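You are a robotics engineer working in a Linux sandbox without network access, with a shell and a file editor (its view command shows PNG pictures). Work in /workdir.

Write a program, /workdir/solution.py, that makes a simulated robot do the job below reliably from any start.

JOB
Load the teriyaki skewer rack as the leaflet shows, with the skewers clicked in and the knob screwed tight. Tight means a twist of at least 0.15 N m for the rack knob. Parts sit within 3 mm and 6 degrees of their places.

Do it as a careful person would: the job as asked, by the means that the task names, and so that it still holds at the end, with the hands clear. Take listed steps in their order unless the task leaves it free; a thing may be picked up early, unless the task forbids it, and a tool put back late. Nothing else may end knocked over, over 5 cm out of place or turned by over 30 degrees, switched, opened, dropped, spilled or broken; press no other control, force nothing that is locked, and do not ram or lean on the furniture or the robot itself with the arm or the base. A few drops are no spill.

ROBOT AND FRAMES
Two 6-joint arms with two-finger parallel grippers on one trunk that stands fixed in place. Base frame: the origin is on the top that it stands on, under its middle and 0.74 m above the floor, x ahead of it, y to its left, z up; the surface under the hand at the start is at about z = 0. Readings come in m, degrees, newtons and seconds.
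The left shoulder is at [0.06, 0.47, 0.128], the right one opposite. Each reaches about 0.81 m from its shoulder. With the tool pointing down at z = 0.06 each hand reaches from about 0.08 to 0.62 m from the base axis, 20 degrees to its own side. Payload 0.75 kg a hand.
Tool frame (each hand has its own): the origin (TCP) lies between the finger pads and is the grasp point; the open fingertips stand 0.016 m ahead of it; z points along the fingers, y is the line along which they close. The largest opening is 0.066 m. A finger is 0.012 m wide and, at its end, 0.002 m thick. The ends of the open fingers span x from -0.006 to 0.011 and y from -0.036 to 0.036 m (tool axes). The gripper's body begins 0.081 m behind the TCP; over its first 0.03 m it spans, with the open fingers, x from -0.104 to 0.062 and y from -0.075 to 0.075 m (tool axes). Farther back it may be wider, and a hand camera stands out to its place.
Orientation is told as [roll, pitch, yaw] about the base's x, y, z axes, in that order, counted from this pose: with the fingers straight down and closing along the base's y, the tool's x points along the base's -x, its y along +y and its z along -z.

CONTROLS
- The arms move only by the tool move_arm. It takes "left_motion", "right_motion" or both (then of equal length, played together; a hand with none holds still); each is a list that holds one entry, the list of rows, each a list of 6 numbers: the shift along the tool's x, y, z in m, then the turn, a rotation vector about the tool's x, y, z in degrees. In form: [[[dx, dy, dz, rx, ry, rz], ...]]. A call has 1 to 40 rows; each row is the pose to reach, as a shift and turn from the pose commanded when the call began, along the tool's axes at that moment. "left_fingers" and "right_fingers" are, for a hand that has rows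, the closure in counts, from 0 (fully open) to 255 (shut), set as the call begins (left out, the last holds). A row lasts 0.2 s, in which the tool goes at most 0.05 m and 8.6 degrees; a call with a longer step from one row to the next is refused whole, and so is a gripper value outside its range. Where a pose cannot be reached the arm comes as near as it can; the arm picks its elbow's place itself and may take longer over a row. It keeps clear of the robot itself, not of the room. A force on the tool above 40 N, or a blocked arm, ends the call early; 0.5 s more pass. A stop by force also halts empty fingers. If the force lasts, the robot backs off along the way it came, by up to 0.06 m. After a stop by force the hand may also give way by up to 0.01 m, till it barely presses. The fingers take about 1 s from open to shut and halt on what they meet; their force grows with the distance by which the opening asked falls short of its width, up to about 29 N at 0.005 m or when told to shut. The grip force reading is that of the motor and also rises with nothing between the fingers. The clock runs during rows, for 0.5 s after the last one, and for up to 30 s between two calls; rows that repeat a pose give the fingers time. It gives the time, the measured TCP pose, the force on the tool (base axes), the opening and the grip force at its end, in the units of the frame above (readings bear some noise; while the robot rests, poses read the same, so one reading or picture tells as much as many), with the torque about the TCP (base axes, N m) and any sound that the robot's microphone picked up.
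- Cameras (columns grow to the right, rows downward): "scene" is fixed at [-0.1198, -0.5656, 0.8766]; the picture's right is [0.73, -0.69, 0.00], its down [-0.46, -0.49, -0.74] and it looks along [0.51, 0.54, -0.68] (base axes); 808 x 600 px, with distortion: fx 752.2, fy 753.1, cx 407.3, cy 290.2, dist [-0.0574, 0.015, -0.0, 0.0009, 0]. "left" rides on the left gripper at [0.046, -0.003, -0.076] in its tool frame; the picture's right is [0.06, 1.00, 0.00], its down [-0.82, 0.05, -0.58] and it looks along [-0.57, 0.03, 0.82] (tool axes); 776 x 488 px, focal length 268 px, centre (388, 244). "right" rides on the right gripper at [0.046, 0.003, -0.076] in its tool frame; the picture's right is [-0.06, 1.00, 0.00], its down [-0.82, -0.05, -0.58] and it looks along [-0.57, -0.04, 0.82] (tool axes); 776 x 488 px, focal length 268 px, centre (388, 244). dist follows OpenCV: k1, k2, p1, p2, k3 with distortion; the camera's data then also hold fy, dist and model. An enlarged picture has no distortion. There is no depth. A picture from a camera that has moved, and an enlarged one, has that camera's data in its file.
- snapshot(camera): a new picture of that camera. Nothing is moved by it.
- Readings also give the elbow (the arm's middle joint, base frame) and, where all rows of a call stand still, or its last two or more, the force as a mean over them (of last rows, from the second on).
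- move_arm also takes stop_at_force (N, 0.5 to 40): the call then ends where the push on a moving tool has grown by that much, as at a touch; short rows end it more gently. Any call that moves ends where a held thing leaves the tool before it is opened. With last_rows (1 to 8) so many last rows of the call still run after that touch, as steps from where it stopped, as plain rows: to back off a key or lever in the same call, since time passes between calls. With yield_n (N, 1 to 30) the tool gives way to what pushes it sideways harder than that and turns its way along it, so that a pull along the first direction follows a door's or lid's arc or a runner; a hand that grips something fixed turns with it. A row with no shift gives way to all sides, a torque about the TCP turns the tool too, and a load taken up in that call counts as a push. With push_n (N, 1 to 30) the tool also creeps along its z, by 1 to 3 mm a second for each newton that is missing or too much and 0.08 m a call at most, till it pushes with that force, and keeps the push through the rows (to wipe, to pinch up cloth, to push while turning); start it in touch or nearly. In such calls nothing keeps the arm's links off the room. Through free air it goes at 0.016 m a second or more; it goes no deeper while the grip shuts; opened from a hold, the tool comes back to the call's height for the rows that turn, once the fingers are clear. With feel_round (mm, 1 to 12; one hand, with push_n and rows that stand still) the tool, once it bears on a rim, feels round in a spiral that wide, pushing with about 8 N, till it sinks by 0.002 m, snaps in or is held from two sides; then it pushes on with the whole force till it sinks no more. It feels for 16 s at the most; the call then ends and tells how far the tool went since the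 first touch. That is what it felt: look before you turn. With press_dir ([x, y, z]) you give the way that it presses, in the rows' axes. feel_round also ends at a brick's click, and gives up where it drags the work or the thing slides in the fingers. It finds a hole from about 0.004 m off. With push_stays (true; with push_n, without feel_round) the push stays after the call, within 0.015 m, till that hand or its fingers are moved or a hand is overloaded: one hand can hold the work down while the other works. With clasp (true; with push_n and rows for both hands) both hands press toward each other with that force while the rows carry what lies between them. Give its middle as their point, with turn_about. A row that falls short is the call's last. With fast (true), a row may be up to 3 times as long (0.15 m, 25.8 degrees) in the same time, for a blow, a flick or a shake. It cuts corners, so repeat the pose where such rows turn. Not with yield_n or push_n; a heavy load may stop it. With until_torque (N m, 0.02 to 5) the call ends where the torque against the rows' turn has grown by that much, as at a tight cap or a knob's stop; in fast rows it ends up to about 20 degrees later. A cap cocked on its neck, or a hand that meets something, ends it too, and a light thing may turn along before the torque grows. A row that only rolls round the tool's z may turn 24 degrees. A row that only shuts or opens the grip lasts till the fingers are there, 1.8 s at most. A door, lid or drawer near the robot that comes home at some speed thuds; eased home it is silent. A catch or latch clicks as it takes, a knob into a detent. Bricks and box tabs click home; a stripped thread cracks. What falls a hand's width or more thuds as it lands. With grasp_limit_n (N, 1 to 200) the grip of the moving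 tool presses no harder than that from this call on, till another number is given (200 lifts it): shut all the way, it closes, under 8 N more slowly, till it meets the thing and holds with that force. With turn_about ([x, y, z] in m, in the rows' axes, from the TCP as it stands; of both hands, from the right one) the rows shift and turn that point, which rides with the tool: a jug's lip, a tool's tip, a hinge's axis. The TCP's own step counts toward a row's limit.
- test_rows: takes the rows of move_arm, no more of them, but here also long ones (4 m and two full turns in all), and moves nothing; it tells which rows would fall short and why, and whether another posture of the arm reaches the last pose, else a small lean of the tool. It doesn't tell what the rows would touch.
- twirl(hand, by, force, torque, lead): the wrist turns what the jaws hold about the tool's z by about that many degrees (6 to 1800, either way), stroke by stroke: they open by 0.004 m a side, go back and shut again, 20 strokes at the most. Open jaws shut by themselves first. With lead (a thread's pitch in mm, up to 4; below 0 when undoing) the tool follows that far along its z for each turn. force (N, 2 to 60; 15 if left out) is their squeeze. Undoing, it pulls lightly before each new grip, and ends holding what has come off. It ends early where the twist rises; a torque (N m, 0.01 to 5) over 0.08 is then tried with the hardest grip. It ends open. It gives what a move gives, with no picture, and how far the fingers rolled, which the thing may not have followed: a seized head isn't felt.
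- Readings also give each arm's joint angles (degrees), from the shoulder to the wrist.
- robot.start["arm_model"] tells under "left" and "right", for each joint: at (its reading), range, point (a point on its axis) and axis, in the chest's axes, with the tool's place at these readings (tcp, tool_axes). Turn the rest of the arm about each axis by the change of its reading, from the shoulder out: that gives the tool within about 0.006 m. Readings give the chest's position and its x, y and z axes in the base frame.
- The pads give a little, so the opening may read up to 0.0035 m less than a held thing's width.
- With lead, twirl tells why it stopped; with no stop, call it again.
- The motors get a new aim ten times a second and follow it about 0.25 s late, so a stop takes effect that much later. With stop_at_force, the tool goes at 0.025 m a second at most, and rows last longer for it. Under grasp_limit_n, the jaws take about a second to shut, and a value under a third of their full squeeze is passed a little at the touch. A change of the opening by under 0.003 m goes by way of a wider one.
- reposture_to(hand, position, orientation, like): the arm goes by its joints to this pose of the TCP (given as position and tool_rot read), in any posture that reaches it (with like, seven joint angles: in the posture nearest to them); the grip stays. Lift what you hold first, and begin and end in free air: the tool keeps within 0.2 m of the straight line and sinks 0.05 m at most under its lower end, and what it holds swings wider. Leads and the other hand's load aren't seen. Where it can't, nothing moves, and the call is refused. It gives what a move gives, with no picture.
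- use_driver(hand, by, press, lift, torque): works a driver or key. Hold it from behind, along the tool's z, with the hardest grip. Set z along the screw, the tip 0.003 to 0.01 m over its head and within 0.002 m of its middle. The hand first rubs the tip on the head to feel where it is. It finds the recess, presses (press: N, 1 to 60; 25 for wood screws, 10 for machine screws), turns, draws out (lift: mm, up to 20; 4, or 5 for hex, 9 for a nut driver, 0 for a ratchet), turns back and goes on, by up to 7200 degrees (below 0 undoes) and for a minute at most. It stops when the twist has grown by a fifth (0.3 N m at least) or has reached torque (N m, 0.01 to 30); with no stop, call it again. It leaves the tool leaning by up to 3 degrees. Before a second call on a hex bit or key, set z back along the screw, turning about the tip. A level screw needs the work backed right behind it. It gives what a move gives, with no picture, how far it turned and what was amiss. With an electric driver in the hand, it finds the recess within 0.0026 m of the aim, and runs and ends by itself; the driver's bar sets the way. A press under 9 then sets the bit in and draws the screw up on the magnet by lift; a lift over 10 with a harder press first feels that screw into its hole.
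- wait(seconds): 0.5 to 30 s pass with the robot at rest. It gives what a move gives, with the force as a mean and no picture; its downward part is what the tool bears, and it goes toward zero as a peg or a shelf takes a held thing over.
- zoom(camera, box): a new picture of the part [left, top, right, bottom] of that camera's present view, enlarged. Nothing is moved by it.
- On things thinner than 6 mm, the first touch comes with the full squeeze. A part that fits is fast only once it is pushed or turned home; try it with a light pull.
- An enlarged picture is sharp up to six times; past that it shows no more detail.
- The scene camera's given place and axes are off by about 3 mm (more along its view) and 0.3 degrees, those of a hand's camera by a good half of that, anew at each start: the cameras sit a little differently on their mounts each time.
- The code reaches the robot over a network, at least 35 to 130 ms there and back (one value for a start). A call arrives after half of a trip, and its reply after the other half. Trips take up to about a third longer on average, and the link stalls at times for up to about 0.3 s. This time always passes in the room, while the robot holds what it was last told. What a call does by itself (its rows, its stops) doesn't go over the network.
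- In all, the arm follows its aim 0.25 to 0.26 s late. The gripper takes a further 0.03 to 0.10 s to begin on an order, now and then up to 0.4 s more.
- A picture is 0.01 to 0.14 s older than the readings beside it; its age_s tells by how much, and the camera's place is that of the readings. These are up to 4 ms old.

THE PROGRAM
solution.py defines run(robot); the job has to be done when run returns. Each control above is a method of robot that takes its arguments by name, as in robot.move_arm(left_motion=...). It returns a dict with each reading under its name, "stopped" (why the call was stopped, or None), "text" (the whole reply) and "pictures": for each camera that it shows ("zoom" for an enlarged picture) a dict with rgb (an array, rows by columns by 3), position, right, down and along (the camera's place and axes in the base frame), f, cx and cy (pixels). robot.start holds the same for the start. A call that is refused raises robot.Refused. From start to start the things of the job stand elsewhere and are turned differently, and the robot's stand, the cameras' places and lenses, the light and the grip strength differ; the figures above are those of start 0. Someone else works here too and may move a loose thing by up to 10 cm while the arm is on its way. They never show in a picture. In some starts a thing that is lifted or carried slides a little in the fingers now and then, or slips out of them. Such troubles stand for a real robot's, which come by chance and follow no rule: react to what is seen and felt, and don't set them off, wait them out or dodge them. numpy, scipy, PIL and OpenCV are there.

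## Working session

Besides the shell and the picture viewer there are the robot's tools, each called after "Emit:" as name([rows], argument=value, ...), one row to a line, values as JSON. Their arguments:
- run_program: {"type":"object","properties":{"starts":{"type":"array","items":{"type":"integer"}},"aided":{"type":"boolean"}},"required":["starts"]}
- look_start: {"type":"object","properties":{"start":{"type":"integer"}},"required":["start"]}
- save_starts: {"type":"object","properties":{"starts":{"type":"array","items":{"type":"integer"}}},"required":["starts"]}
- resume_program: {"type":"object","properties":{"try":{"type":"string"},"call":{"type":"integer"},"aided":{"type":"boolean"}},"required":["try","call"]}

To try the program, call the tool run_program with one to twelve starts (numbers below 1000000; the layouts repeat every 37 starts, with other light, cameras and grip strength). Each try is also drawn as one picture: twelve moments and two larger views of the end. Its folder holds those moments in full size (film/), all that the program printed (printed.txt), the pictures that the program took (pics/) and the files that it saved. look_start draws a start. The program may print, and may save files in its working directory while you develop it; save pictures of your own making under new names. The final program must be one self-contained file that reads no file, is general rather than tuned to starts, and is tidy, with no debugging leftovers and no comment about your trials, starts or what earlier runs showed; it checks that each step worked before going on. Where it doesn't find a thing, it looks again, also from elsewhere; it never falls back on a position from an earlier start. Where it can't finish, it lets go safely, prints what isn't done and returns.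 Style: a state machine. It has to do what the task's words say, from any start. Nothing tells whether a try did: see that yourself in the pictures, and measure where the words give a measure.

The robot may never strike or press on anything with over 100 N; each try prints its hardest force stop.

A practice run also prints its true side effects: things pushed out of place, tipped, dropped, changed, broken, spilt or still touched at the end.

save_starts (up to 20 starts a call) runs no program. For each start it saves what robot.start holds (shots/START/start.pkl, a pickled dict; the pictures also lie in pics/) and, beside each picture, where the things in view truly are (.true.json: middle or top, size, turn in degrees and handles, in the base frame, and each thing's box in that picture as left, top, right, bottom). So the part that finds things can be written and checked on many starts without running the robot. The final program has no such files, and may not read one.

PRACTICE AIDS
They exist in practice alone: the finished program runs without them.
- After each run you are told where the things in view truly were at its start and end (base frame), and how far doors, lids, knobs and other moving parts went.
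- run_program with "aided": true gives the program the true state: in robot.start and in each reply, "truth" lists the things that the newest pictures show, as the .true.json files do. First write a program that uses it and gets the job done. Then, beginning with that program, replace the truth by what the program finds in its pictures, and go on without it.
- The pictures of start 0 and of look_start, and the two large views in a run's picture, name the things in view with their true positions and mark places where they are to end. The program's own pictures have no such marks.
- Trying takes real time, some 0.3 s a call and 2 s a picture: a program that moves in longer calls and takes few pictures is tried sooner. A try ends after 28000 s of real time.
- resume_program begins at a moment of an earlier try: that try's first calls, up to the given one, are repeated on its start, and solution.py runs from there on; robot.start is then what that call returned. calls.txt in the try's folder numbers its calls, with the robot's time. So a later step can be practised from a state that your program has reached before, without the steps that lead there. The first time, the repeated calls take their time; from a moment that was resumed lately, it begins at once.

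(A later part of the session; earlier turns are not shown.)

View /workdir/pics/m1.png

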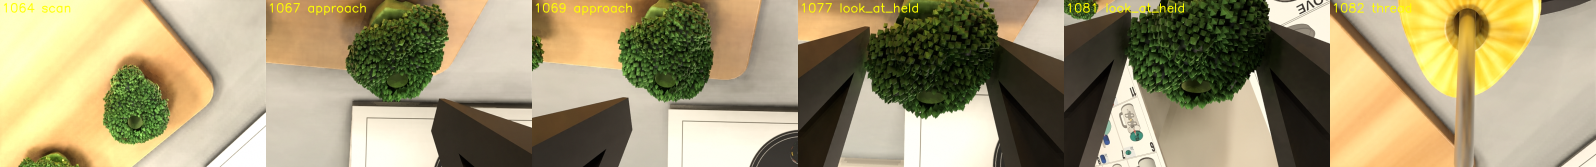

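```bash
cd /workdir/dev; wc -l p1_arm.py p2_vision.py p3_task.py; cat build.sh; cat p2_vision.py
```

```text
  510 p1_arm.py
  374 p2_vision.py
  954 p3_task.py
 1838 total
#!/bin/bash
# usage: build.sh [run call] ; extra python lines in $X
cd /workdir/dev
cat p1_arm.py p2_vision.py p3_task.py d_log.py > ../solution.py
if [ -n "$1" ]; then echo "RESUME=$(grep "^$2 " ../runs/$1/states.txt | tail -1 | cut -d' ' -f2-)" >> ../solution.py; fi
echo -e "$X" >> ../solution.py
python -m py_compile ../solution.py


# ------------------------------------------------------------------- parts

class Kind(NamedTuple):
    """A sort of thing. Its mark is the middle of its top face, or of the ferrule of a skewer."""
    name: str
    level: float            # of the mark over the table, where it is laid out
    height: float           # of the mark over the thing's own foot
    radius: float
    rings: tuple            # circular edges as (radius, depth under the mark)
    surround: tuple = ()    # more of them, which show only before it is picked up
    hues: tuple = None      # range of hue in degrees, and least saturation
    outline: tuple = ()     # (radius, height) from the foot to the top
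    hold: float = 0.0       # height of the TCP over the mark in the grip
    opening: float = 0.058
    squeeze: float = 16.0
    gaps: tuple = (0.026, 0.05)
    tilts: tuple = (15, 23, 30)


SKEWER = Kind("skewer", 0.025, 0.018, 0.003, ((0.0058, 0),), ((0.0068, 0.002),), (22, 60, 0.15),
              hold=0.124, opening=0.022, squeeze=200, gaps=(0.0015, 0.006), tilts=(15, 21, 26))
CHICKEN = Kind("chicken", 0.032, 0.024, 0.021, ((0.0041, 0.0005), (0.0055, -0.0015)), (), (2, 24, 0.15),
               ((0.015, 0), (0.0185, 0.005), (0.0185, 0.019), (0.015, 0.024)), hold=-0.003)
MUSHROOM = Kind("mushroom", 0.032, 0.022, 0.022, ((0.0041, 0),), ((0.0212, 0.013),), (25, 38, 0.2),
                ((0.0165, 0), (0.0212, 0.007), (0.0205, 0.013), (0.011, 0.022)), hold=-0.003)
PINEAPPLE = Kind("pineapple", 0.026, 0.016, 0.021, ((0.0039, 0.0017),), ((0.0058, 0),), (42, 68, 0.12),
                 ((0.019, 0), (0.019, 0.016)), hold=0.0035)
BROCCOLI = Kind("broccoli", 0.045, 0.035, 0.021, ((0.004, 0),), (), (86, 135, 0.16),
                ((0.01, 0), (0.0195, 0.019), (0.017, 0.028), (0.008, 0.036)), hold=-0.005)
SPIDER = Kind("spider", 0.016, 0.016, 0.012, ((0.004, 0), (0.012, 0)),
              hold=0.0095, opening=0.04, squeeze=200, gaps=(0.019, 0.027), tilts=(0, 12, 22))
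KNOB = Kind("knob", 0.022, 0.022, 0.015, ((0.0145, 0),), (), (-15, 8, 0.3), ((0.0148, 0), (0.0148, 0.022)),
            hold=0.001, opening=0.045, squeeze=200, gaps=(0.025, 0.032), tilts=(0, 12, 22))
FOODS = (CHICKEN, MUSHROOM, PINEAPPLE, BROCCOLI)
PARTS = (SKEWER, *FOODS, SPIDER, KNOB)

TRAY = Kind("rack", 0.03, 0.03, 0.1, ((0.1, 0.004), (0.0952, 0.004), (0.088, 0.02)))
SOCKET = Kind("socket", 0.03, 0.02, 0.014, ((0.008, 0), (0.0133, 0)))
FERRULE = SKEWER._replace(surround=(), hues=None)
KNOB_HOLE = Kind("hole", 0.022, 0.022, 0.004, ((0.0038, 0),))
STUD = Kind("stud", 0.189, 0.029, 0.003, ((0.0021, 0),))
EYELET = Kind("eyelet", 0.007, 0.007, 0.01, ((0.0039, 0), (0.0093, 0)))
STALK_HUES = (56, 82, 0.12)
RESTING_SLOPE = 0.62    # of the axis of a broccoli that rests on its crown and its stalk, at the most
EASEL_LEAN = 0.577
SEAT_CIRCLE = 0.058
SEAT_BEARINGS = np.array([-60.0, 180.0, 60.0])
ROD_RADIUS = 0.0023
ROD_LENGTH = 0.151
STUD_TOP = 0.159
HUB_TOP = 0.1465


class Sighting(NamedTuple):
    kind: Kind
    mark: np.ndarray
    yaw: float = 0.0
    fallen: bool = False


# ------------------------------------------------------------------ vision

class Plan:
    """A square piece of a picture, redrawn as if it lay on a level plane seen from above."""

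    def __init__(self, view, middle, half, grain):
        self.middle, self.grain = np.asarray(middle, float), grain
        self.reach = int(half / grain)
        steps = np.arange(-self.reach, self.reach + 1) * grain
        self.x, self.y = np.meshgrid(steps, steps)
        pixels = view.project(self.middle + np.dstack([self.x, self.y, 0 * self.x])).astype(np.float32)
        self.seen = view.holds(pixels)
        smooth = cv2.GaussianBlur(view.rgb.astype(np.float32), (0, 0), 0.35 * grain / grain_at(view, self.middle))
        self.rgb = cv2.remap(smooth, pixels, None, cv2.INTER_LINEAR, borderMode=cv2.BORDER_REPLICATE)

    def peaks(self, score, within, least=-1.0):
        """The local best places of a score map within a distance of the middle, the best first."""
        tops = (score == cv2.dilate(score, np.ones((5, 5)))) & (np.hypot(self.x, self.y) <= within) & self.seen
        cells = np.argwhere(tops & (score > least))
        for row, column in cells[np.argsort(-score[tuple(cells.T)])]:
            shifts = [(a - c) / min(2 * (a + c - 2 * b), -1e-9)
                      for a, b, c in (score[row, column - 1:column + 2], score[row - 1:row + 2, column])]
            offset = (np.array([column, row]) + shifts - self.reach) * self.grain
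            yield self.middle + np.r_[offset, 0], float(score[row, column])


def grain_at(view, point):
    return np.linalg.norm(point - view.eye) / view.focal


def slopes(image, blur):
    smooth = cv2.GaussianBlur(image, (0, 0), blur)
    return cv2.Sobel(smooth, -1, 1, 0, scale=1 / 8), cv2.Sobel(smooth, -1, 0, 1, scale=1 / 8)


def edge_field(rgb, blur=1.2, faint=2.0):
    """Edge directions as doubled angles, so that it is all one which side is the brighter."""
    gx, gy = slopes(24 * np.sqrt(rgb + 10), blur)
    xx, yy, xy = (gx * gx).sum(axis=-1), (gy * gy).sum(axis=-1), (gx * gy).sum(axis=-1)
    level = cv2.dilate(xx + yy, np.ones((5, 5))) + faint ** 2
    return (xx - yy) / level, 2 * xy / level


def band(inner, outer, grain):
    """Weights of a soft-edged annulus that sum to one, and the bearing of each of its cells."""
    reach = int(outer / grain) + 3
    x, y = np.meshgrid(*[np.arange(-reach, reach + 1)] * 2)
    distance = np.hypot(x, y)
    weight = np.exp(-0.5 * ((distance - np.clip(distance, inner / grain, outer / grain)) / 0.8) ** 2)
    return weight / weight.sum(), np.arctan2(y, x)


def ring_score(plan, radius):
    """How well a circular edge is met round each point, up to about 0.8."""
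    weight, angle = band(radius, radius, plan.grain)
    first, second = edge_field(plan.rgb)
    return cv2.filter2D(first, -1, weight * np.cos(2 * angle)) + cv2.filter2D(second, -1, weight * np.sin(2 * angle))


def mean_round(image, inner, outer, grain):
    return cv2.filter2D(np.float32(image), -1, band(inner, outer, grain)[0])


def crown_score(plan, cast, ring):
    """High inside a green crown, and highest on the bore's smooth disc among the florets."""
    red, green, blue = cv2.split(cv2.GaussianBlur(plan.rgb, (0, 0), 0.0008 / plan.grain) / cast)
    crown = (green > 0.97 * red) & (green > 1.25 * blue) & (red < 140)
    rough = np.hypot(*slopes(np.log(plan.rgb[..., 1] + 8), 0.8)).clip(0, 0.25)
    around, inside = mean_round(rough, 0.005, 0.008, plan.grain), mean_round(rough, 0, 0.0032, plan.grain)
    disc = (0.35 * (around - inside) / (around + 0.01) + 0.6 * ring).clip(0)
    return (0.33 * mean_round(crown, 0.005, 0.015, plan.grain)
            + disc * np.clip(3 * mean_round(crown, 0.005, 0.008, plan.grain) - 1, 0, 1))


def within_hues(rgb, hues, slack=1.0):
    """One where a colour is within the hues, falling to nought outside them and toward grey."""
    hue, saturation, _ = cv2.split(cv2.cvtColor(np.float32(rgb), cv2.COLOR_RGB2HSV))
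    low, high, least = hues
    beyond = np.maximum(np.abs(wrap(hue - (low + high) / 2)) - (high - low) / 2, 0)
    return np.exp(-(beyond / (3 * slack)) ** 2) * np.clip(slack * saturation / least - 1, 0, 1)


def colour_score(plan, kind, cast):
    """How well the colour round each point suits, with little weight on glare and on what is overexposed."""
    peak = plan.rgb.max(axis=-1)
    vivid = np.ptp(plan.rgb, axis=-1) ** 2 / (peak + 10) ** 3 * np.clip((250 - peak) / 15, 0.002, 1)
    colour = mean_round(1000 * plan.rgb / cast * vivid[..., None], 0, max(kind.radius - 0.003, 0.012), plan.grain)
    return within_hues(colour, kind.hues, slack=2.0)


def find_all(view, kind, middle, within, least=-1.0):
    """Marks of a kind on the level of the middle, as (place, score), the best first."""
    rings = kind.rings + kind.surround
    span = max([radius for radius, _ in rings] + [0.012])
    grain = max(0.8 * grain_at(view, middle), span / 110, within / 320, 0.0002)
    plans = {depth: Plan(view, middle - depth * UP, within + span + 6 * grain, grain)
             for depth in {0} | {depth for _, depth in rings}}
    score = np.mean([ring_score(plans[depth], radius) for radius, depth in rings], axis=0)
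    if kind.name == BROCCOLI.name:
        score = crown_score(plans[0], view.cast, score)
    if kind.hues:
        score = score * colour_score(plans[0], kind, view.cast)
    return plans[0].peaks(score, within, least)


def find(view, kind, middle, within):
    return next(find_all(view, kind, middle, within), (middle, 0.0))


def strip_along(view, line, reach, grain):
    """The picture along a line, a row for each point; which of its cells are seen; and the direction across."""
    across = unit(np.cross(line[-1] - line[0], view.eye - line[0]))
    pixels = view.project(line[:, None] + np.outer(np.arange(-reach, reach + 1) * grain, across)).astype(np.float32)
    strip = cv2.remap(view.rgb, pixels, None, cv2.INTER_LINEAR, borderMode=cv2.BORDER_REPLICATE)
    return np.float32(strip), view.holds(pixels), across


def find_rod(view, foot, top, within):
    """Fits the two outlines of a rod; within bounds the sideways shift of its foot and its top."""
    grain = max(0.0002, 0.7 * grain_at(view, (foot + top) / 2))
    reach = int((max(within) + ROD_RADIUS) / grain) + 5
    parts = np.linspace(0, 1, 80)
    strip, seen, across = strip_along(view, foot + np.outer(parts, top - foot), reach, grain)
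    edges = np.maximum(edge_field(strip, 1.0, 1.5)[0], 0) * seen
    sides = [ndimage.shift(edges, (0, side * ROD_RADIUS / grain), order=1) for side in (-1, 1)]
    both = (np.minimum(*sides) + sides[0] + sides[1]) / 3
    low, high = np.meshgrid(*[np.arange(-limit, limit + 1e-9, grain / 2) for limit in within])
    columns = reach + (low[..., None] + (high - low)[..., None] * parts) / grain
    rows = np.broadcast_to(np.arange(len(parts)), columns.shape)
    score = ndimage.map_coordinates(both, [rows, columns], order=1).mean(axis=-1)
    best = np.unravel_index(score.argmax(), score.shape)
    return foot + low[best] * across, top + high[best] * across, float(score[best])


def find_flat_skewer(view, middle, within, yaws):
    """The mark of a skewer that lies flat, the bearing of its tip, and the score."""
    plan = Plan(view, middle, within + ROD_LENGTH, 0.001)
    shades, best = np.float32(np.sqrt(plan.rgb + 10)), (middle, 0.0, 0.0)

    def stripe(image, inner, outer):
        """High where a stripe along the rows stands out from a ground that is alike on both its sides."""
        a, b, c, d = (np.roll(image, rows, axis=0) for rows in (-outer, -inner, inner, outer))
        one, other, ground = (cv2.transform(cv2.absdiff(*pair), np.ones((1, 3))) for pair in ((a, b), (c, d), (a, d)))
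        return (np.minimum(one, other) - ground) / (np.minimum(one, other) + ground + 1.5)

    for yaw in yaws:
        level = cv2.getRotationMatrix2D((plan.reach, plan.reach), float(yaw), 1)
        image = cv2.warpAffine(shades, level, plan.x.shape)
        rod = cv2.dilate(stripe(image, 0, 5), np.ones((3, 1))).clip(0)
        rod = cv2.blur(rod * cv2.warpAffine(np.float32(plan.seen), level, rod.shape), (71, 1))
        rod = np.sqrt((np.roll(rod, -37, axis=1) * np.roll(rod, -107, axis=1)).clip(0))
        ferrule = stripe(image, 4, 8).clip(0)
        ferrule = np.roll(2 * cv2.blur(ferrule, (17, 1)) - 2 * cv2.blur(ferrule, (35, 1)), 9, axis=1)
        may_stand = np.abs(plan.y - (view.eye - middle) @ toward(yaw + 90)) < 0.012
        score = rod * np.sqrt(ferrule.clip(0)) * ~may_stand * (np.hypot(plan.x, plan.y) < within)
        cell = np.unravel_index(score.argmax(), score.shape)
        if score[cell] > best[2]:
            best = (middle + plan.x[cell] * toward(yaw) + plan.y[cell] * toward(yaw + 90), yaw, float(score[cell]))
    return best


def find_ferrule(views, line):
    """The score and the mark of a skewer that points along a line whose points lie a millimetre apart."""
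    strips = np.sqrt([strip_along(view, line, 10, 0.0005)[0] + 10 for view in views])
    shine = np.abs(np.diff(strips, axis=2)).sum(axis=(2, 3)).max(axis=0).clip(0, 16) / 16
    steps = np.median(np.abs(np.gradient(strips, axis=1)).sum(axis=3), axis=2).mean(axis=0).clip(0, 3)
    scores = [shine[at - 18:at + 145].sum() + 10 * min(steps[at], steps[at - 20:at - 17].max())
              for at in range(20, len(line) - 145)]
    return max(scores), line[20 + np.argmax(scores)]


def find_eyelets(view, hub, yaw):
    """Where a level spider's eyelets are due, where they show, and their scores."""
    due = hub + SEAT_CIRCLE * toward(yaw + SEAT_BEARINGS) - (SPIDER.level - EYELET.level) * UP
    places, scores = zip(*(find(view, EYELET, place, 0.006) for place in due))
    return due, np.array(places), np.array(scores)


def find_spokes(view, hub):
    """The yaw of a spider, from its three eyelets, and the score of the middling one."""
    best = (0.0, 0.0)
    for yaw in range(0, 120, 8):
        _, places, scores = find_eyelets(view, hub, yaw)
        turns = wrap(bearing((places - hub).T) - yaw - SEAT_BEARINGS)
        best = max(best, (np.median(scores), yaw + np.average(turns, weights=scores ** 4 + 1e-9)))
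    return best[1], best[0]


def fit_spider(view, hub, yaw):
    """The hub's true place along its line of sight, and the spider's turn out of the level pose of that yaw."""
    due, places, scores = find_eyelets(view, hub, yaw)
    shape, seen = np.r_[[hub], due] - hub, view.project(np.r_[[hub], places])
    weights = 2.0 * np.r_[0.5, scores > 0.2][:, None]

    def misses(change):
        pixels = view.project(hub + change[:3] + shape @ turn(change[3:]).T)
        return np.r_[(weights * (pixels - seen)).ravel(), change[:3] / 0.004, change[3:] / 0.05]

    change = least_squares(misses, np.zeros(6), x_scale=0.01).x
    return hub + change[:3], turn(change[3:])


def colour_layers(kind, rgb):
    """Where the colours of a kind's lowest bands show, if they differ, and last where that of the rest shows."""
    rest = within_hues(rgb, kind.hues)
    if kind is MUSHROOM:
        pale = np.minimum(rgb.min(axis=-1) / 40 - 2, 10 * rgb.min(axis=-1) / (rgb.max(axis=-1) + 1) - 6).clip(0, 1)
        return [np.float32(pale), np.float32(within_hues(rgb, (20, 52, 0.15)) * (1 - pale))]
    return [within_hues(rgb, STALK_HUES) * (1 - rest)] * 2 + [rest] if kind is BROCCOLI else [rest]


def find_blobs(view, kind, middle, within):
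    """Patches of a kind's colour and size. Wood looks like a mushroom, so that only its underside counts."""
    plan = Plan(view, middle, within + 0.04, 0.002)
    layers = colour_layers(kind, plan.rgb / view.cast)
    if kind is MUSHROOM:
        inner, outer = (layers[0] * plan.seen, 0.006, 0.012), (1 - cv2.dilate(layers[1], None), 0.018, 0.02)
    else:
        inner, outer = (np.max(layers, axis=0) * plan.seen, 0, 0.013), (np.max(layers, axis=0), 0.023, 0.031)
    score = mean_round(*inner, plan.grain) - mean_round(*outer, plan.grain)
    return plan.peaks(cv2.GaussianBlur(score, (0, 0), 1.0), within, 0.68 if kind is MUSHROOM else 0.5)


def skin(kind):
    """Patches of a part's surface round its centre: places, normals times areas, and bands of the outline."""
    outline = np.array([(0, 0), *kind.outline, (0, kind.outline[-1][1])])
    patches = []
    for number, (start, span) in enumerate(zip(outline, np.diff(outline, axis=0))):
        count = int(np.linalg.norm(span) / 0.005) + 1
        for row, angle in itertools.product(range(count), range(0, 360, 20)):
            radius, height = start + (row + 0.5) / count * span
            out = toward(angle + 10 * row)
            patches.append((radius * out + (height - kind.height / 2) * UP,
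                            (span[1] * out - span[0] * UP) / count * radius * np.radians(20), number))
    return map(np.array, zip(*patches))


def fit_body(kind, views, guess, hiders):
    """The centre and axis with which a part's shape best covers its colours, and the share covered."""
    places, normals, bands = skin(kind)
    maps = []
    for view in views:
        blur, clear = 0.0008 / grain_at(view, guess), np.ones(view.rgb.shape[:2])
        for ball in hiders:
            cv2.circle(clear, view.project(ball[:3]).astype(int), int(ball[3] / grain_at(view, ball[:3])), 0, -1)
        layers = colour_layers(kind, cv2.GaussianBlur(view.rgb / view.cast, (0, 0), blur))
        maps.append(np.array([clear * cv2.GaussianBlur(2 * layer - 1, (0, 0), 1.5 * blur) for layer in layers]))

    def cover(poses):
        across = unit(np.cross(poses[:, 3:], [0.6, 0.8, 1e-3]))
        frames = np.stack([across, np.cross(poses[:, 3:], across), poses[:, 3:]], axis=1)
        points, facing, covered, whole = poses[:, None, :3] + places @ frames, normals @ frames, 0, 0
        for view, layers in zip(views, maps):
            rays = (view.eye - points) / np.linalg.norm(view.eye - guess)
            areas = (facing * rays).sum(axis=-1).clip(0) / np.linalg.norm(rays, axis=-1) ** 3
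            x, y = np.moveaxis(np.clip(view.project(points) + 0.5, 0, view.size - 1).astype(int), -1, 0)
            covered += (areas * layers[np.minimum(bands, len(layers) - 1), y, x]).sum(axis=1)
            whole += areas.sum(axis=1)
        return covered / len(views), covered / whole

    chance, poses = np.random.default_rng(0), np.tile(np.r_[guess, UP], (30, 1))
    for spread in 0.85 ** np.arange(22):
        steps = spread * chance.normal(size=(210, 6)) * [0.008, 0.008, 0.008, 1.2, 1.2, 1.2]
        poses = np.r_[poses, np.repeat(poses, 7, axis=0) + steps]
        poses[:, 2], poses[:, 3:] = poses[:, 2].clip(0.004, 0.05), unit(poses[:, 3:])
        covered, share = cover(poses)
        unlikely = (poses[:, 5] + 0.7).clip(0) if kind is MUSHROOM else -3e-5 * poses[:, 5]
        best = np.argsort(((poses[:, :3] - guess) ** 2).sum(axis=1) / 8 + unlikely - covered)[:30]
        poses = poses[best]
    return poses[0, :3], poses[0, 3:], share[best[0]]


def rod_over(view, ferrule):
    """How well a rod shows that stands upright on a ferrule."""
    return find_rod(view, ferrule + 0.01 * UP, ferrule + 0.1 * UP, (0.003, 0.012))[2]


def spot_stray_skewers(view, middle, within):
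    """Skewers that stand outside their block, and one that lies flat."""
    ferrules = [(ring + rod_over(view, place), ring, place) for level in (SKEWER.height, SKEWER.height + 0.009)
                for place, ring in itertools.islice(find_all(view, FERRULE, at_height(middle, level), within, 0.25), 8)]
    mark, yaw, score = find_flat_skewer(view, middle, within, np.arange(0, 360, 2))
    return [Sighting(SKEWER, place) for both, ring, place in sorted(ferrules, key=lambda ferrule: -ferrule[0])
            if both > max(0.66, ring + 0.33)] + [Sighting(SKEWER, mark, yaw, fallen=True)] * (score > 0.22)


def spot_parts(view, middle, within):
    """The loose parts in a view, the clearest first."""
    candidates = []
    for kind in PARTS:
        for place, score in itertools.islice(find_all(view, kind, at_height(middle, kind.level), within, 0.28), 8):
            yaw, support = find_spokes(view, place) if kind is SPIDER else (0.0, 1.0)
            if kind is SKEWER:
                support = 2 * rod_over(view, place) - 0.25
            if support > 0.28:
                candidates.append((min(score, support), Sighting(kind, place, yaw)))
        if kind.outline:
            candidates += [(score - 1, Sighting(kind, place + kind.height / 2 * UP, fallen=True))
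                           for place, score in find_blobs(view, kind, at_height(middle, 0.022), within)]
    parts = []
    for _, part in sorted(candidates, key=lambda candidate: -candidate[0]):
        if all(apart(part.mark, other.mark) > 0.025 for other in parts):
            parts.append(part)
    return parts


def colour_cast(views):
    """The tint that the light and the camera give to grey things."""
    pixels = np.concatenate([view.rgb[:160:4, ::4].reshape(-1, 3) for view in views]).astype(float)
    peak = pixels.max(axis=1)
    grey = pixels[(pixels.min(axis=1) > 0.72 * peak) & (peak > 50) & (peak < 235)]
    return np.median(grey / grey.mean(axis=1, keepdims=True), axis=0) if len(grey) else np.ones(3)
```

```bash
cd /workdir/dev; sed -n 1,480p p3_task.py
```

```text
def measure(kind, views, guess, within):
    """The place of a mark in space, from views taken side by side."""
    least, kind = 0.43 if kind is BROCCOLI else 0.2, kind._replace(hues=None)
    guess = max((guess + rise * UP for rise in (0, -0.008, 0.008)),
                key=lambda level: sum(find(view, kind, level, within)[1] for view in views))
    for _ in range(2):
        places, scores = zip(*(find(view, kind, guess, within) for view in views))
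        eyes = np.array([view.eye for view in views])
        rays = unit(np.array(places) - eyes)
        place = meet(eyes, rays)[0]
        miss = np.linalg.norm(np.cross(place - eyes, rays), axis=1).max()
        note('measure', kind.name, place * 1e3, np.array(scores), round(miss * 1e3, 2))
        if min(scores) < least or miss > 0.0015 or abs(place[2] - guess[2]) > 0.02:
            raise Setback(f"the {kind.name} cannot be measured")
        guess = place
    return guess


def stance(kind, views, guess, hiders):
    """The mark and the axis of a part that stands, or of a compact one whichever way it lies."""
    centre, axis, share = guess - kind.height / 2 * UP, UP, 0.0
    if kind.outline and (kind is not MUSHROOM or any(any(find_blobs(view, kind, guess, 0.02)) for view in views)):
        centre, axis, share = fit_body(kind, views, centre, hiders)
        note('fit', centre * 1e3, 'tilt', round(np.degrees(np.arccos(axis[2]))), round(bearing(axis)), round(share, 2))
    if axis[2] > (0.68 if kind is BROCCOLI else 0.5) or share < 0.35:
        pairs = itertools.combinations(views, 2)
        for pair, looks in itertools.product(pairs, (SKEWER, FERRULE) if kind is SKEWER else (kind,)):
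            with contextlib.suppress(Setback):
                mark = measure(looks, pair, guess, 0.016)
                overturned = kind is KNOB and find(pair[0], KNOB_HOLE, mark, 0.002)[1] > 0.25
                return (mark - kind.height * UP, -UP) if overturned else (mark, UP)
    if share < 0.35:
        raise Setback(f"the {kind.name} cannot be measured")
    if kind is BROCCOLI:
        axis = unit(at_height(axis, min(axis[2], RESTING_SLOPE * np.hypot(*axis[:2]))))
    return centre + kind.height / 2 * axis, axis


def flat_stance(views, part):
    """The mark and the axis of a skewer that lies flat, from views on either side of it."""
    normals, levels = [], []
    for view in views:
        mark, yaw, _ = find_flat_skewer(view, part.mark, 0.025, part.yaw + np.arange(-9, 9.1, 0.75))
        foot, top, score = find_rod(view, mark + 0.01 * toward(yaw), mark + 0.12 * toward(yaw), (0.012, 0.016))
        note('flat', mark * 1e3, yaw, score)
        if score < 0.25:
            raise Setback("the skewer cannot be measured")
        normals.append(unit(np.cross(foot - view.eye, top - view.eye)))
        levels.append(normals[-1] @ view.eye)
    along = unit(np.cross(*normals))
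    middle = np.linalg.solve([*normals, along], [*levels, along @ (foot + top) / 2])
    return max(((*find_ferrule(views, middle + np.outer(np.arange(-0.18, 0.18, 0.001), axis)), axis)
                for axis in (along, -along)), key=lambda option: option[0])[1:]


# -------------------------------------------------------------------- rack

def column(foot, height, radius):
    """An upright obstacle as a pile of balls."""
    return [np.r_[foot + z * UP, radius] for z in np.arange(height - radius, -radius, -0.008)]


def easel_balls(points):
    """The leaflet's easel, which leans back behind the rack, as a wall of balls behind the points seen on it."""
    x, y, z = points[(points[:, 2] > 0.04) & (np.abs(points[:, 0] - 0.61) < 0.14)].T
    if len(x) < 30:
        return []
    foot = x - EASEL_LEAN * z
    on = np.abs(foot - np.median(foot)) < 0.025
    line, ends = np.polyfit(y[on], foot[on], 1), np.percentile(y[on], (1, 99))
    return [np.r_[np.polyval(line, y) + EASEL_LEAN * z + 0.033, y, z, 0.03]
            for y in np.linspace(*ends, 16) for z in np.arange(0, 0.27, 0.02)]


class Rack:
    """Where the rack stands and what is on it. Heights count from the sockets' tops."""

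    def __init__(self, arm):
        self.arm = arm
        self.centre = self.seats = self.stud = None
        self.yaw = 0.0
        self.loads = [[], [], []]
        self.braced = self.capped = False

    def pile_top(self, seat):
        return self.seats[seat] + sum(kind.height for kind in self.loads[seat][1:]) * UP

    def topmost(self, seat):
        """The kind and the mark of the uppermost thing over a socket."""
        if self.braced:
            return EYELET, self.seats[seat] + (HUB_TOP - SPIDER.level + EYELET.level) * UP
        return self.loads[seat][-1] if self.loads[seat][1:] else SOCKET, self.pile_top(seat)

    def balls(self):
        balls = column(self.centre, HUB_TOP - SPIDER.height, 0.009) + column(self.centre, STUD_TOP, 0.004)
        balls += [np.r_[self.centre + 0.097 * toward(angle) - 0.009 * UP, 0.005] for angle in range(0, 360, 6)]
        for seat, load in enumerate(self.loads):
            balls += column(self.seats[seat], 0.004, SOCKET.radius)
            if load:
                balls += column(self.seats[seat], ROD_LENGTH, SKEWER.radius)
                balls += column(self.seats[seat], (self.pile_top(seat) - self.centre)[2] + 0.004 * (len(load) > 1), 0.021)
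        return balls

    def hiders(self):
        """The balls of the post and of what stands in the sockets."""
        if self.centre is None or self.seats is None:
            return []
        return [ball for ball in self.balls() if ball[2] > self.centre[2] - 0.005]

    def opening_near(self, place):
        """The roomiest spot of the tray, between two sockets, on the side of a place."""
        spots = self.centre - 0.069 * toward(self.yaw + SEAT_BEARINGS)
        return at_height(min(spots, key=lambda spot: apart(spot, place)), place[2])

    def sight(self):
        """Finds the tray near where it last stood, then measures it and all that stands on it."""
        arm = self.arm
        arm.watch(self.centre, height=SURVEY_HEIGHT)
        self.centre, score = find(arm.look(), TRAY, self.centre, 0.15)
        if score < 0.2:
            self.centre = None
            raise Setback("the rack is not where it was")
        views = []
        for aside in (-0.07, 0.07):
            arm.watch(self.centre, aside=aside)
            views.append(arm.look_closely(self.centre, 0.105))
        self.centre = measure(TRAY, views, self.centre, 0.012)
        self.find_seats(views)
        if self.braced:
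            self.sight_hub()
        else:
            self.sight_rods()

    def find_seats(self, views):
        self.stud, self.seats = self.centre, np.tile(self.centre, (3, 1))
        votes = 0j
        for view, seat in itertools.product(views, range(3)):
            marks = find_all(view, *self.topmost(seat), 0.07, 0.15)
            for place, score in [mark for mark in marks if abs(apart(mark[0], self.centre) - SEAT_CIRCLE) < 0.005][:3]:
                votes += score ** 3 * np.exp(3j * np.radians(bearing(place - self.centre) - SEAT_BEARINGS[0]))
        self.yaw += wrap(np.degrees(np.angle(votes)) / 3 - self.yaw, 120)
        self.seats = self.centre + SEAT_CIRCLE * toward(self.yaw + SEAT_BEARINGS)
        note('rack', self.centre * 1e3, round(self.yaw, 2), round(abs(votes), 2))

    def follow(self, view):
        """Finds the moved rack in a single view, for when the hand is not free."""
        centre, score = find(view, TRAY, self.centre, 0.12)
        if score < 0.2:
            raise Setback("the rack has been moved")
        self.centre = find(view, TRAY, centre, 0.005)[0]
        self.find_seats([view])

    def sight_rods(self):
        for seat, load in enumerate(self.loads):
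            if load:
                self.sight_rod(seat)

    def sight_rod(self, seat):
        """Moves a seat to right under the tip of its skewer."""
        top = self.seats[seat] + (ROD_LENGTH - 0.008) * UP
        foot = at_height(top, max(self.pile_top(seat)[2] + 0.003, top[2] - 0.08))
        eyes, rays = [], []
        for aside in (-0.055, 0.055):
            self.arm.watch((foot + top) / 2, -0.015, aside)
            view = self.arm.look_closely([foot, top], 0.012)
            _, tip, score = find_rod(view, foot, top, (0.005, 0.006))
            note('rod', seat, (_ - foot) * 1e3, (tip - top) * 1e3, round(score, 2))
            if score < 0.25:
                raise Setback("a skewer does not stand in its socket")
            eyes.append(at_height(view.eye, tip[2]))
            rays.append(unit(tip - eyes[-1]))
        self.seats[seat, :2] = meet(np.array(eyes), np.array(rays))[0][:2]
        self.stud = self.seats.mean(axis=0)
        note('seat', seat, (self.seats[seat] - top)[:2] * 1e3)

    def sight_hub(self):
        """Measures the spider's hub and the stud in it, or the knob; returns how far that is above its place."""
        hub, views = self.stud + HUB_TOP * UP, []
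        for aside in (-0.025, 0.025):
            self.arm.watch(hub + 0.011 * UP, aside=aside)
            views.append(self.arm.look_closely([hub, hub + KNOB.height * UP], 0.024))
        self.capped = max(find(views[0], KNOB, hub + (KNOB.height + rise) * UP, 0.007)[1] for rise in (0, 0.006)) > 0.2
        kind, guess = (KNOB, hub + KNOB.height * UP) if self.capped else (SPIDER, hub)
        top = tip = measure(kind, views, guess, 0.006)
        if not self.capped:
            tip = np.mean([find(view, STUD, top + (STUD_TOP - HUB_TOP) * UP, 0.0017)[0] for view in views], axis=0)
        note('hub', (top - guess) * 1e3, (tip - top) * 1e3)
        self.stud = at_height(tip, self.stud[2] if self.capped else top[2] - HUB_TOP)
        return top[2] - guess[2]

    def check_place(self, view):
        """The loaded rack has to show one of its topmost things in its place."""
        scores = [find(view, *self.topmost(seat), 0.004)[1] for seat in range(3)]
        note('tops', np.array(scores))
        if max(scores) < 0.25:
            raise Setback("the rack has been moved")


class Grasp(NamedTuple):
    """A way to hold a part."""
    heading: float
    tilt: float
    hold: float
    lean: float = 0.0       # the change of tilt that sets the part upright

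    @property
    def axes(self):
        return attitude(self.heading, self.tilt)

    def pose(self, mark, rise=0.0):
        return mark + (self.hold + rise) * UP, self.axes

    def viewpoints(self, mark):
        tcp, axes = self.pose(mark)
        return [(tcp + axes @ [0, side * (0.026 + 0.15 * self.hold), -0.06], axes) for side in (-1, 1)]


def rescue_grasps(part, axis, radial):
    """Grasps for a part as it lies, each with its TCP; those that can set it upright come first."""
    kind, options = part.kind, []
    headings = np.arange(0, 360, 15) + (radial if axis[2] > 0.99 else bearing(axis))
    holds, widest = [kind.hold], (-38, 50) if kind is BROCCOLI else (-52, 68)
    if kind is SPIDER:
        headings = part.yaw + SEAT_BEARINGS
    if kind is SKEWER:
        headings, holds, widest = headings[::12], [kind.hold, 0.1, 0.075, 0.05], (-90, 100)
    tops = [axis, -axis] if kind in (CHICKEN, PINEAPPLE) else [axis]
    for top, heading, tilt, hold in itertools.product(tops, headings, range(-40, 51, 10), holds):
        lean = np.degrees(np.arctan2(top @ toward(heading), top[2]))
        grasp = Grasp(heading, tilt, hold, np.clip(tilt + lean, *widest) - tilt)
        left = np.degrees(np.arccos(min(attitude(heading, tilt + grasp.lean)[2] @ grasp.axes.T @ top, 1)))
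        if kind is SKEWER:
            position = part.mark + hold * axis - 0.009 * grasp.axes[:, 2]
        else:
            position = part.mark - kind.height / 2 * axis + 0.004 * UP - 0.006 * grasp.axes[:, 2]
            position[2] = max(position[2], part.mark[2] + kind.hold if axis[2] > 0.9 else 0.0)
        strain = ((tilt - 10) ** 2 + (tilt + grasp.lean - 10) ** 2) / 500 + abs(wrap(heading - radial)) / 30
        if left < 3 or kind is not SKEWER:
            options.append((left + strain - 60 * hold, grasp, position))
    return [option[1:] for option in sorted(options, key=lambda option: option[0])]


# --------------------------------------------------------------------- job

LAYERS = (SKEWER, CHICKEN, MUSHROOM, CHICKEN, PINEAPPLE, BROCCOLI)
SPINS = (0, 25, -25, 50, -50, 75, -75, 100, -100, 125, -125, 145, -145)
SURVEY_HEIGHT = 0.26
PATIENCE = 12
PITCH = 0.001
THREAD = 6 * 360        # degrees from the stud's tip to the knob's seat
TIGHT = 0.15            # N m beyond the wrist's own friction
WRIST_FRICTION = 0.1    # N m, until it has been measured

# Poses for calibration as x, y, z, tilt, spin, roll, and the places that cover each arm's part of the table.
TOURS = {
    "left": [(0.25, 0.42, 0.30, -10, 0, 0), (0.36, 0.44, 0.30, -15, 0, 0), (0.34, 0.33, 0.28, 0, -50, 0),
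             (0.22, 0.30, 0.26, 10, 20, 0), (0.22, 0.22, 0.24, 25, 50, 0), (0.30, 0.20, 0.30, -15, 0, 0),
             (0.30, 0.17, 0.26, 0, 40, 20), (0.30, 0.17, 0.26, 0, 40, -20), (0.33, 0.15, 0.25, 0, 130, 0),
             (0.33, 0.15, 0.25, 0, 70, 0), (0.28, 0.05, 0.24, 15, 50, 0), (0.25, 0.07, 0.24, 0, -20, 0)],
    "right": [(0.28, -0.40, 0.28, 0, 0, 0), (0.22, -0.30, 0.26, 15, -40, 0), (0.30, -0.25, 0.28, -15, 0, 0),
              (0.30, -0.17, 0.26, 0, -40, 20), (0.30, -0.17, 0.26, 0, -40, -20), (0.33, -0.15, 0.25, 0, -130, 0),
              (0.33, -0.12, 0.25, 0, -70, 0), (0.28, -0.05, 0.24, 20, -40, 0), (0.28, -0.12, 0.24, 0, 20, 0)]}
SURVEYS = {
    "left": [(0.21, 0.12), (0.37, 0.13), (0.42, 0.30), (0.48, 0.45), (0.31, 0.45), (0.2, 0.43), (0.24, 0.31)],
    "right": [(0.25, -0.04), (0.39, -0.04), (0.39, -0.19), (0.25, -0.19)]}
OUTSKIRTS = {"left": [(0.1, 0.25), (0.1, 0.05)], "right": [(0.11, -0.15)]}

# Other people's things at both ends of the table, and the robot's mast.
CLUTTER = ([np.r_[x, y, 0.02, 0.05] for x in np.arange(0.2, 0.55, 0.04) for y in (-0.33, 0.63)]
           + [np.r_[0, 0, z, 0.065 if z < 0.1 else 0.03] for z in np.arange(0.02, 0.3, 0.03)])


class Job:
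    """The state machine. Each state does one stage, checks it, and returns the next state."""

    def __init__(self, robot):
        self.left, self.right = Arm(robot, "left"), Arm(robot, "right")
        self.arm = self.left
        self.rack = Rack(self.left)
        self.steps = [(kind, seat) for kind in LAYERS for seat in range(3)] + [(SPIDER, None), (KNOB, None)]
        self.sightings, self.laid_out, self.easel = [], [], []
        self.doubted, self.unsearched = [], []
        self.part = self.grasp = self.held = self.troubled = None
        self.twists, self.turned = [WRIST_FRICTION] * 8, 0
        self.setbacks = 0

    @property
    def kind(self):
        return self.steps[0][0]

    @property
    def seat(self):
        return self.steps[0][1]

    # ---- helpers

    def use(self, arm):
        """Only one arm is out at a time."""
        if arm is not self.arm:
            self.park()
        self.arm = arm
        return arm

    def park(self):
        self.arm.travel(self.arm.shoulder + [0.22, 0, 0], attitude(0), 0.29)

    def scan(self, place, within, aside=0.0):
        """Looks at a place and renews what is known of the things round it."""
        place = at_height(place, 0.025)
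        self.arm.watch(place, aside=aside, height=SURVEY_HEIGHT)
        view = self.arm.look_closely(place, within)
        self.record(view, place, within + 0.02)
        if self.rack.centre is None:
            centre, score = find(view, TRAY, at_height(place, TRAY.level), within + 0.02)
            self.rack.centre = centre if score > (0.35 if self.rack.seats is None else 0.23) else None

    def record(self, view, place, within):
        seen = spot_parts(view, place, within)
        if self.kind is SKEWER and self.setbacks:
            for part in spot_stray_skewers(view, place, within):
                seen += [part] if all(apart(part.mark, other.mark) > 0.02 for other in seen) else []
        seen = [part for part in seen if self.is_loose(part, view)]
        note('seen', ' '.join('%s%s(%.0f,%.0f)' % (s.kind.name[:2], '*' * s.fallen, *s.mark[:2] * 1e3) for s in seen))
        self.sightings = seen + [old for old in self.sightings if apart(old.mark, place) > within / 2 and all(
            apart(old.mark, new.mark) > 0.03 or (old.kind is SKEWER and old.fallen != new.fallen) for new in seen)]

    def hidden(self, place, view):
        balls = np.reshape(self.rack.hiders() + self.easel, (-1, 4))
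        return (off_segment(balls[:, :3], view.eye, place) < balls[:, 3] + 0.002).any()

    def is_loose(self, part, view):
        """Tells loose parts from what is on the rack or the leaflet, the block's holes, and colours farther off."""
        holes = [other.mark for other in self.laid_out if other.kind is SKEWER]
        in_hole = any(apart(part.mark, hole) < 0.015 for hole in holes) and (part.fallen or part.kind is not SKEWER)
        far_off = part.fallen and not (0.03 < part.mark[0] < 0.53 and -0.28 < part.mark[1] < 0.55)
        return not (in_hole or far_off or self.hidden(part.mark, view))

    def astray(self, part):
        return part.fallen or all(apart(part.mark, other.mark) > 0.03
                                  for other in self.laid_out if other.kind is part.kind)

    def needed(self):
        return sum(kind is self.kind for kind, _ in self.steps)

    def doubts(self, part):
        """How often a part at this place has been tried in vain."""
        return sum(apart(part.mark, place) < 0.025 for place in self.doubted)

    def none_missing(self):
        return sum(not self.doubts(part) for part in self.loose_parts()) >= self.needed()

    def loose_parts(self):
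        """Sighted parts of the kind that is due. One that has gone astray comes first, else the handiest."""
        taken = [seat for seat, load in zip(self.rack.seats, self.rack.loads) if load]
        parts = [part for part in self.sightings
                 if part.kind is self.kind and (part.fallen or all(apart(part.mark, seat) > 0.02 for seat in taken))]
        missing = sum(not self.astray(part) for part in parts) < self.needed() and self.setbacks < PATIENCE / 2
        home = self.rack.centre if self.kind is SKEWER else self.left.shoulder
        return sorted(parts, key=lambda part: (self.doubts(part), self.astray(part) != missing, apart(part.mark, home)))

    def take_on(self, part):
        """Makes a part the one in work; it counts as unseen until it is set down or sighted again."""
        self.part, self.sightings = part, [other for other in self.sightings if other is not part]

    def arms_for(self, place):
        """The arms that may reach a place, the better one first."""
        arms = [arm for arm, reach in ((self.left, 0.58), (self.right, 0.68)) if apart(place, arm.shoulder) < reach]
        return (arms if apart(place, self.left.shoulder) < 0.5 or place[1] > 0.02 else arms[::-1]) or [self.left]

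    def balls(self, *more):
        """All known obstacles but the part in work."""
        block = [np.r_[at_height(part.mark, 0), SKEWER.level] for part in self.laid_out
                 if part.kind is SKEWER and part.mark[2] > SKEWER.height + 0.003]
        balls = self.rack.balls() + self.easel + block + list(more)
        for kind, mark, _, fallen in self.sightings:
            if apart(mark, self.part.mark) > 0.02 or fallen != self.part.fallen:
                balls += column(mark, ROD_LENGTH if kind is SKEWER and not fallen else 0.001, kind.radius)
        return np.array(balls)

    def plan_grasp(self):
        """A grasp with which the left arm can take the part to the rack; setbacks vary the heading."""
        arm, kind, mark, balls = self.left, self.kind, self.part.mark, self.balls()
        radial = arm.heading_to(mark)
        spins = wrap(self.part.yaw + SEAT_BEARINGS - radial) if kind is SPIDER else SPINS
        for tilt in kind.tilts:
            if arm.reaches(*Grasp(radial, tilt, kind.hold).pose(mark, 0.05)) and self.plan_delivery(tilt):
                for spin in sorted(spins, key=lambda spin: abs(spin - (0, 0, 50, -50)[self.setbacks % 4])):
                    grasp = Grasp(radial + spin, tilt, kind.hold)
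                    poses = grasp.viewpoints(mark) + [grasp.pose(mark, 0.05), grasp.pose(mark)]
                    if arm.can_take(arm.route(*poses[0]) + poses, kind.opening, balls):
                        return grasp
        return None

    def free_spots(self):
        """Level places handy to the left arm: where food has lain, or on the bare table."""
        food = [part.mark - part.kind.height * UP for part in self.laid_out if part.kind in FOODS]
        bare = [np.r_[x, y, 0] for x in np.arange(0.15, 0.3, 0.025) for y in np.arange(-0.02, 0.3, 0.025)]
        spots = [spot for spot in bare if all(apart(spot, other) > 0.07 for other in food if other[2] > 0.004)]
        if self.kind is SPIDER:
            spots = [at_height(part.mark, 0) for part in self.laid_out if part.kind is SPIDER]
        spots = [spot for spot in spots + food * (self.kind in FOODS)
                 if 0.24 < apart(spot, self.left.shoulder) < 0.585 and apart(spot, self.arm.shoulder) < 0.6
                 and apart(spot, self.rack.centre) > TRAY.radius + 0.04
                 and all(apart(spot, part.mark) > 0.055 for part in self.sightings)]
        return sorted(spots, key=lambda spot: 3 * max(apart(spot, self.left.shoulder), 0.42)
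                      - 3 * min(apart(spot, self.rack.centre), 0.23) + apart(spot, self.arm.tcp)
                      - 3 * min([apart(spot, part.mark) for part in self.sightings] + [0.1])
                      - 60 * spot[2] * (self.arm is self.right and abs(self.grasp.lean) < 1))

    def plan_delivery(self, tilt):
        """The tool's axes over the rack and, for food, how low the TCP can go there."""
        rack, kind, balls = self.rack, self.kind, self.balls()
        target = rack.stud if self.seat is None else rack.seats[self.seat]
        radial = self.use(self.left).heading_to(target)
        spins = sorted(wrap(rack.yaw + SEAT_BEARINGS - radial), key=abs) if kind is SPIDER else SPINS
        if kind in FOODS:
            lowest = rack.pile_top(self.seat)[2] + kind.height + kind.hold + 0.006
            heights = np.maximum(lowest, target[2] + np.array([0.095, 0.11, 0.125, 0.145]))
        else:
            heights = [target[2] + kind.hold + (0 if kind is SKEWER else HUB_TOP)]
        balls = balls[np.linalg.norm(balls[:, :2] - target[:2], axis=1) > 0.005]
        for height, spin in itertools.product(heights, spins):
            axes = attitude(radial + spin, tilt)
            poses = self.left.route(target, axes) + [(at_height(target, z), axes) for z in (TRAVEL_HEIGHT, height)]
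            if self.left.can_take(poses, kind.opening, balls):
                return axes, height
        return None

    def delivery(self):
        plan = self.plan_delivery(self.grasp.tilt)
        if not plan:
            raise Setback("the rack is out of reach with this grasp")
        return plan

    def tcp_for(self, mark, axes):
        """Where the TCP has to be for the held part's mark to be at a place."""
        return mark - axes @ self.held

    def look_at_held(self, also=()):
        """A picture of the held part, how far its mark shows from its place in the tool's frame, and the score."""
        view = self.arm.look_closely([self.arm.tcp + self.arm.axes @ self.held, *also], 0.024)
        guess = view.tcp + view.tool_axes @ self.held
        looks = self.kind._replace(surround=(), hues=None)
        marks = [(view.eye + (mark - view.eye) / depth, score) for depth in (1, 1.07)
                 for mark, score in find_all(view, looks, view.eye + depth * (guess - view.eye), 0.009)]
        mark, score = max(marks, key=lambda found: found[1] - 10 * apart(found[0], guess), default=(guess, 0.0))
        note('held', self.held * 1e3, (mark - guess) @ view.tool_axes * 1e3, round(score, 2), self.arm.gap)
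        return view, (mark - guess) @ view.tool_axes, score

    def sight_line(self):
        """The camera's ray through the held part's mark, in the tool's frame, for each metre of descent."""
        ray = self.held - self.arm.mount(self.arm.errors)[0]
        return -ray / (self.arm.axes[2] @ ray)

    def confirm_hold(self, also=()):
        """Renews the held part's place. One that has slid down shows shifted toward the camera."""
        view, shift, score = self.look_at_held(also)
        if score < 0.2 or not self.holding():
            raise Setback(f"the {self.kind.name} has slid in the fingers")
        self.held = self.held + shift
        if shift[0] > 0.0012 + 0.007 * self.kind.hold:
            slant = self.sight_line() + self.arm.axes[2]
            self.held = self.held - shift @ slant / (slant @ slant) * self.sight_line()
            note('SLID', -shift @ slant / (slant @ slant) * 1e3)
        return view

    def holding(self):
        return self.held is not None and self.kind.gaps[0] < self.arm.gap < self.kind.gaps[1]

    def close_on_part(self):
        arm = self.arm
        arm.grip(0, grasp_limit_n=self.kind.squeeze)
        self.held = (self.part.mark - arm.tcp) @ arm.axes * [1, 0, 1]

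    def carry(self, place, axes):
        """Takes the hand over a place; a hanging skewer goes round whatever stands tall."""
        arm, goal = self.arm, at_height(place, TRAVEL_HEIGHT)
        if self.kind is SKEWER:
```

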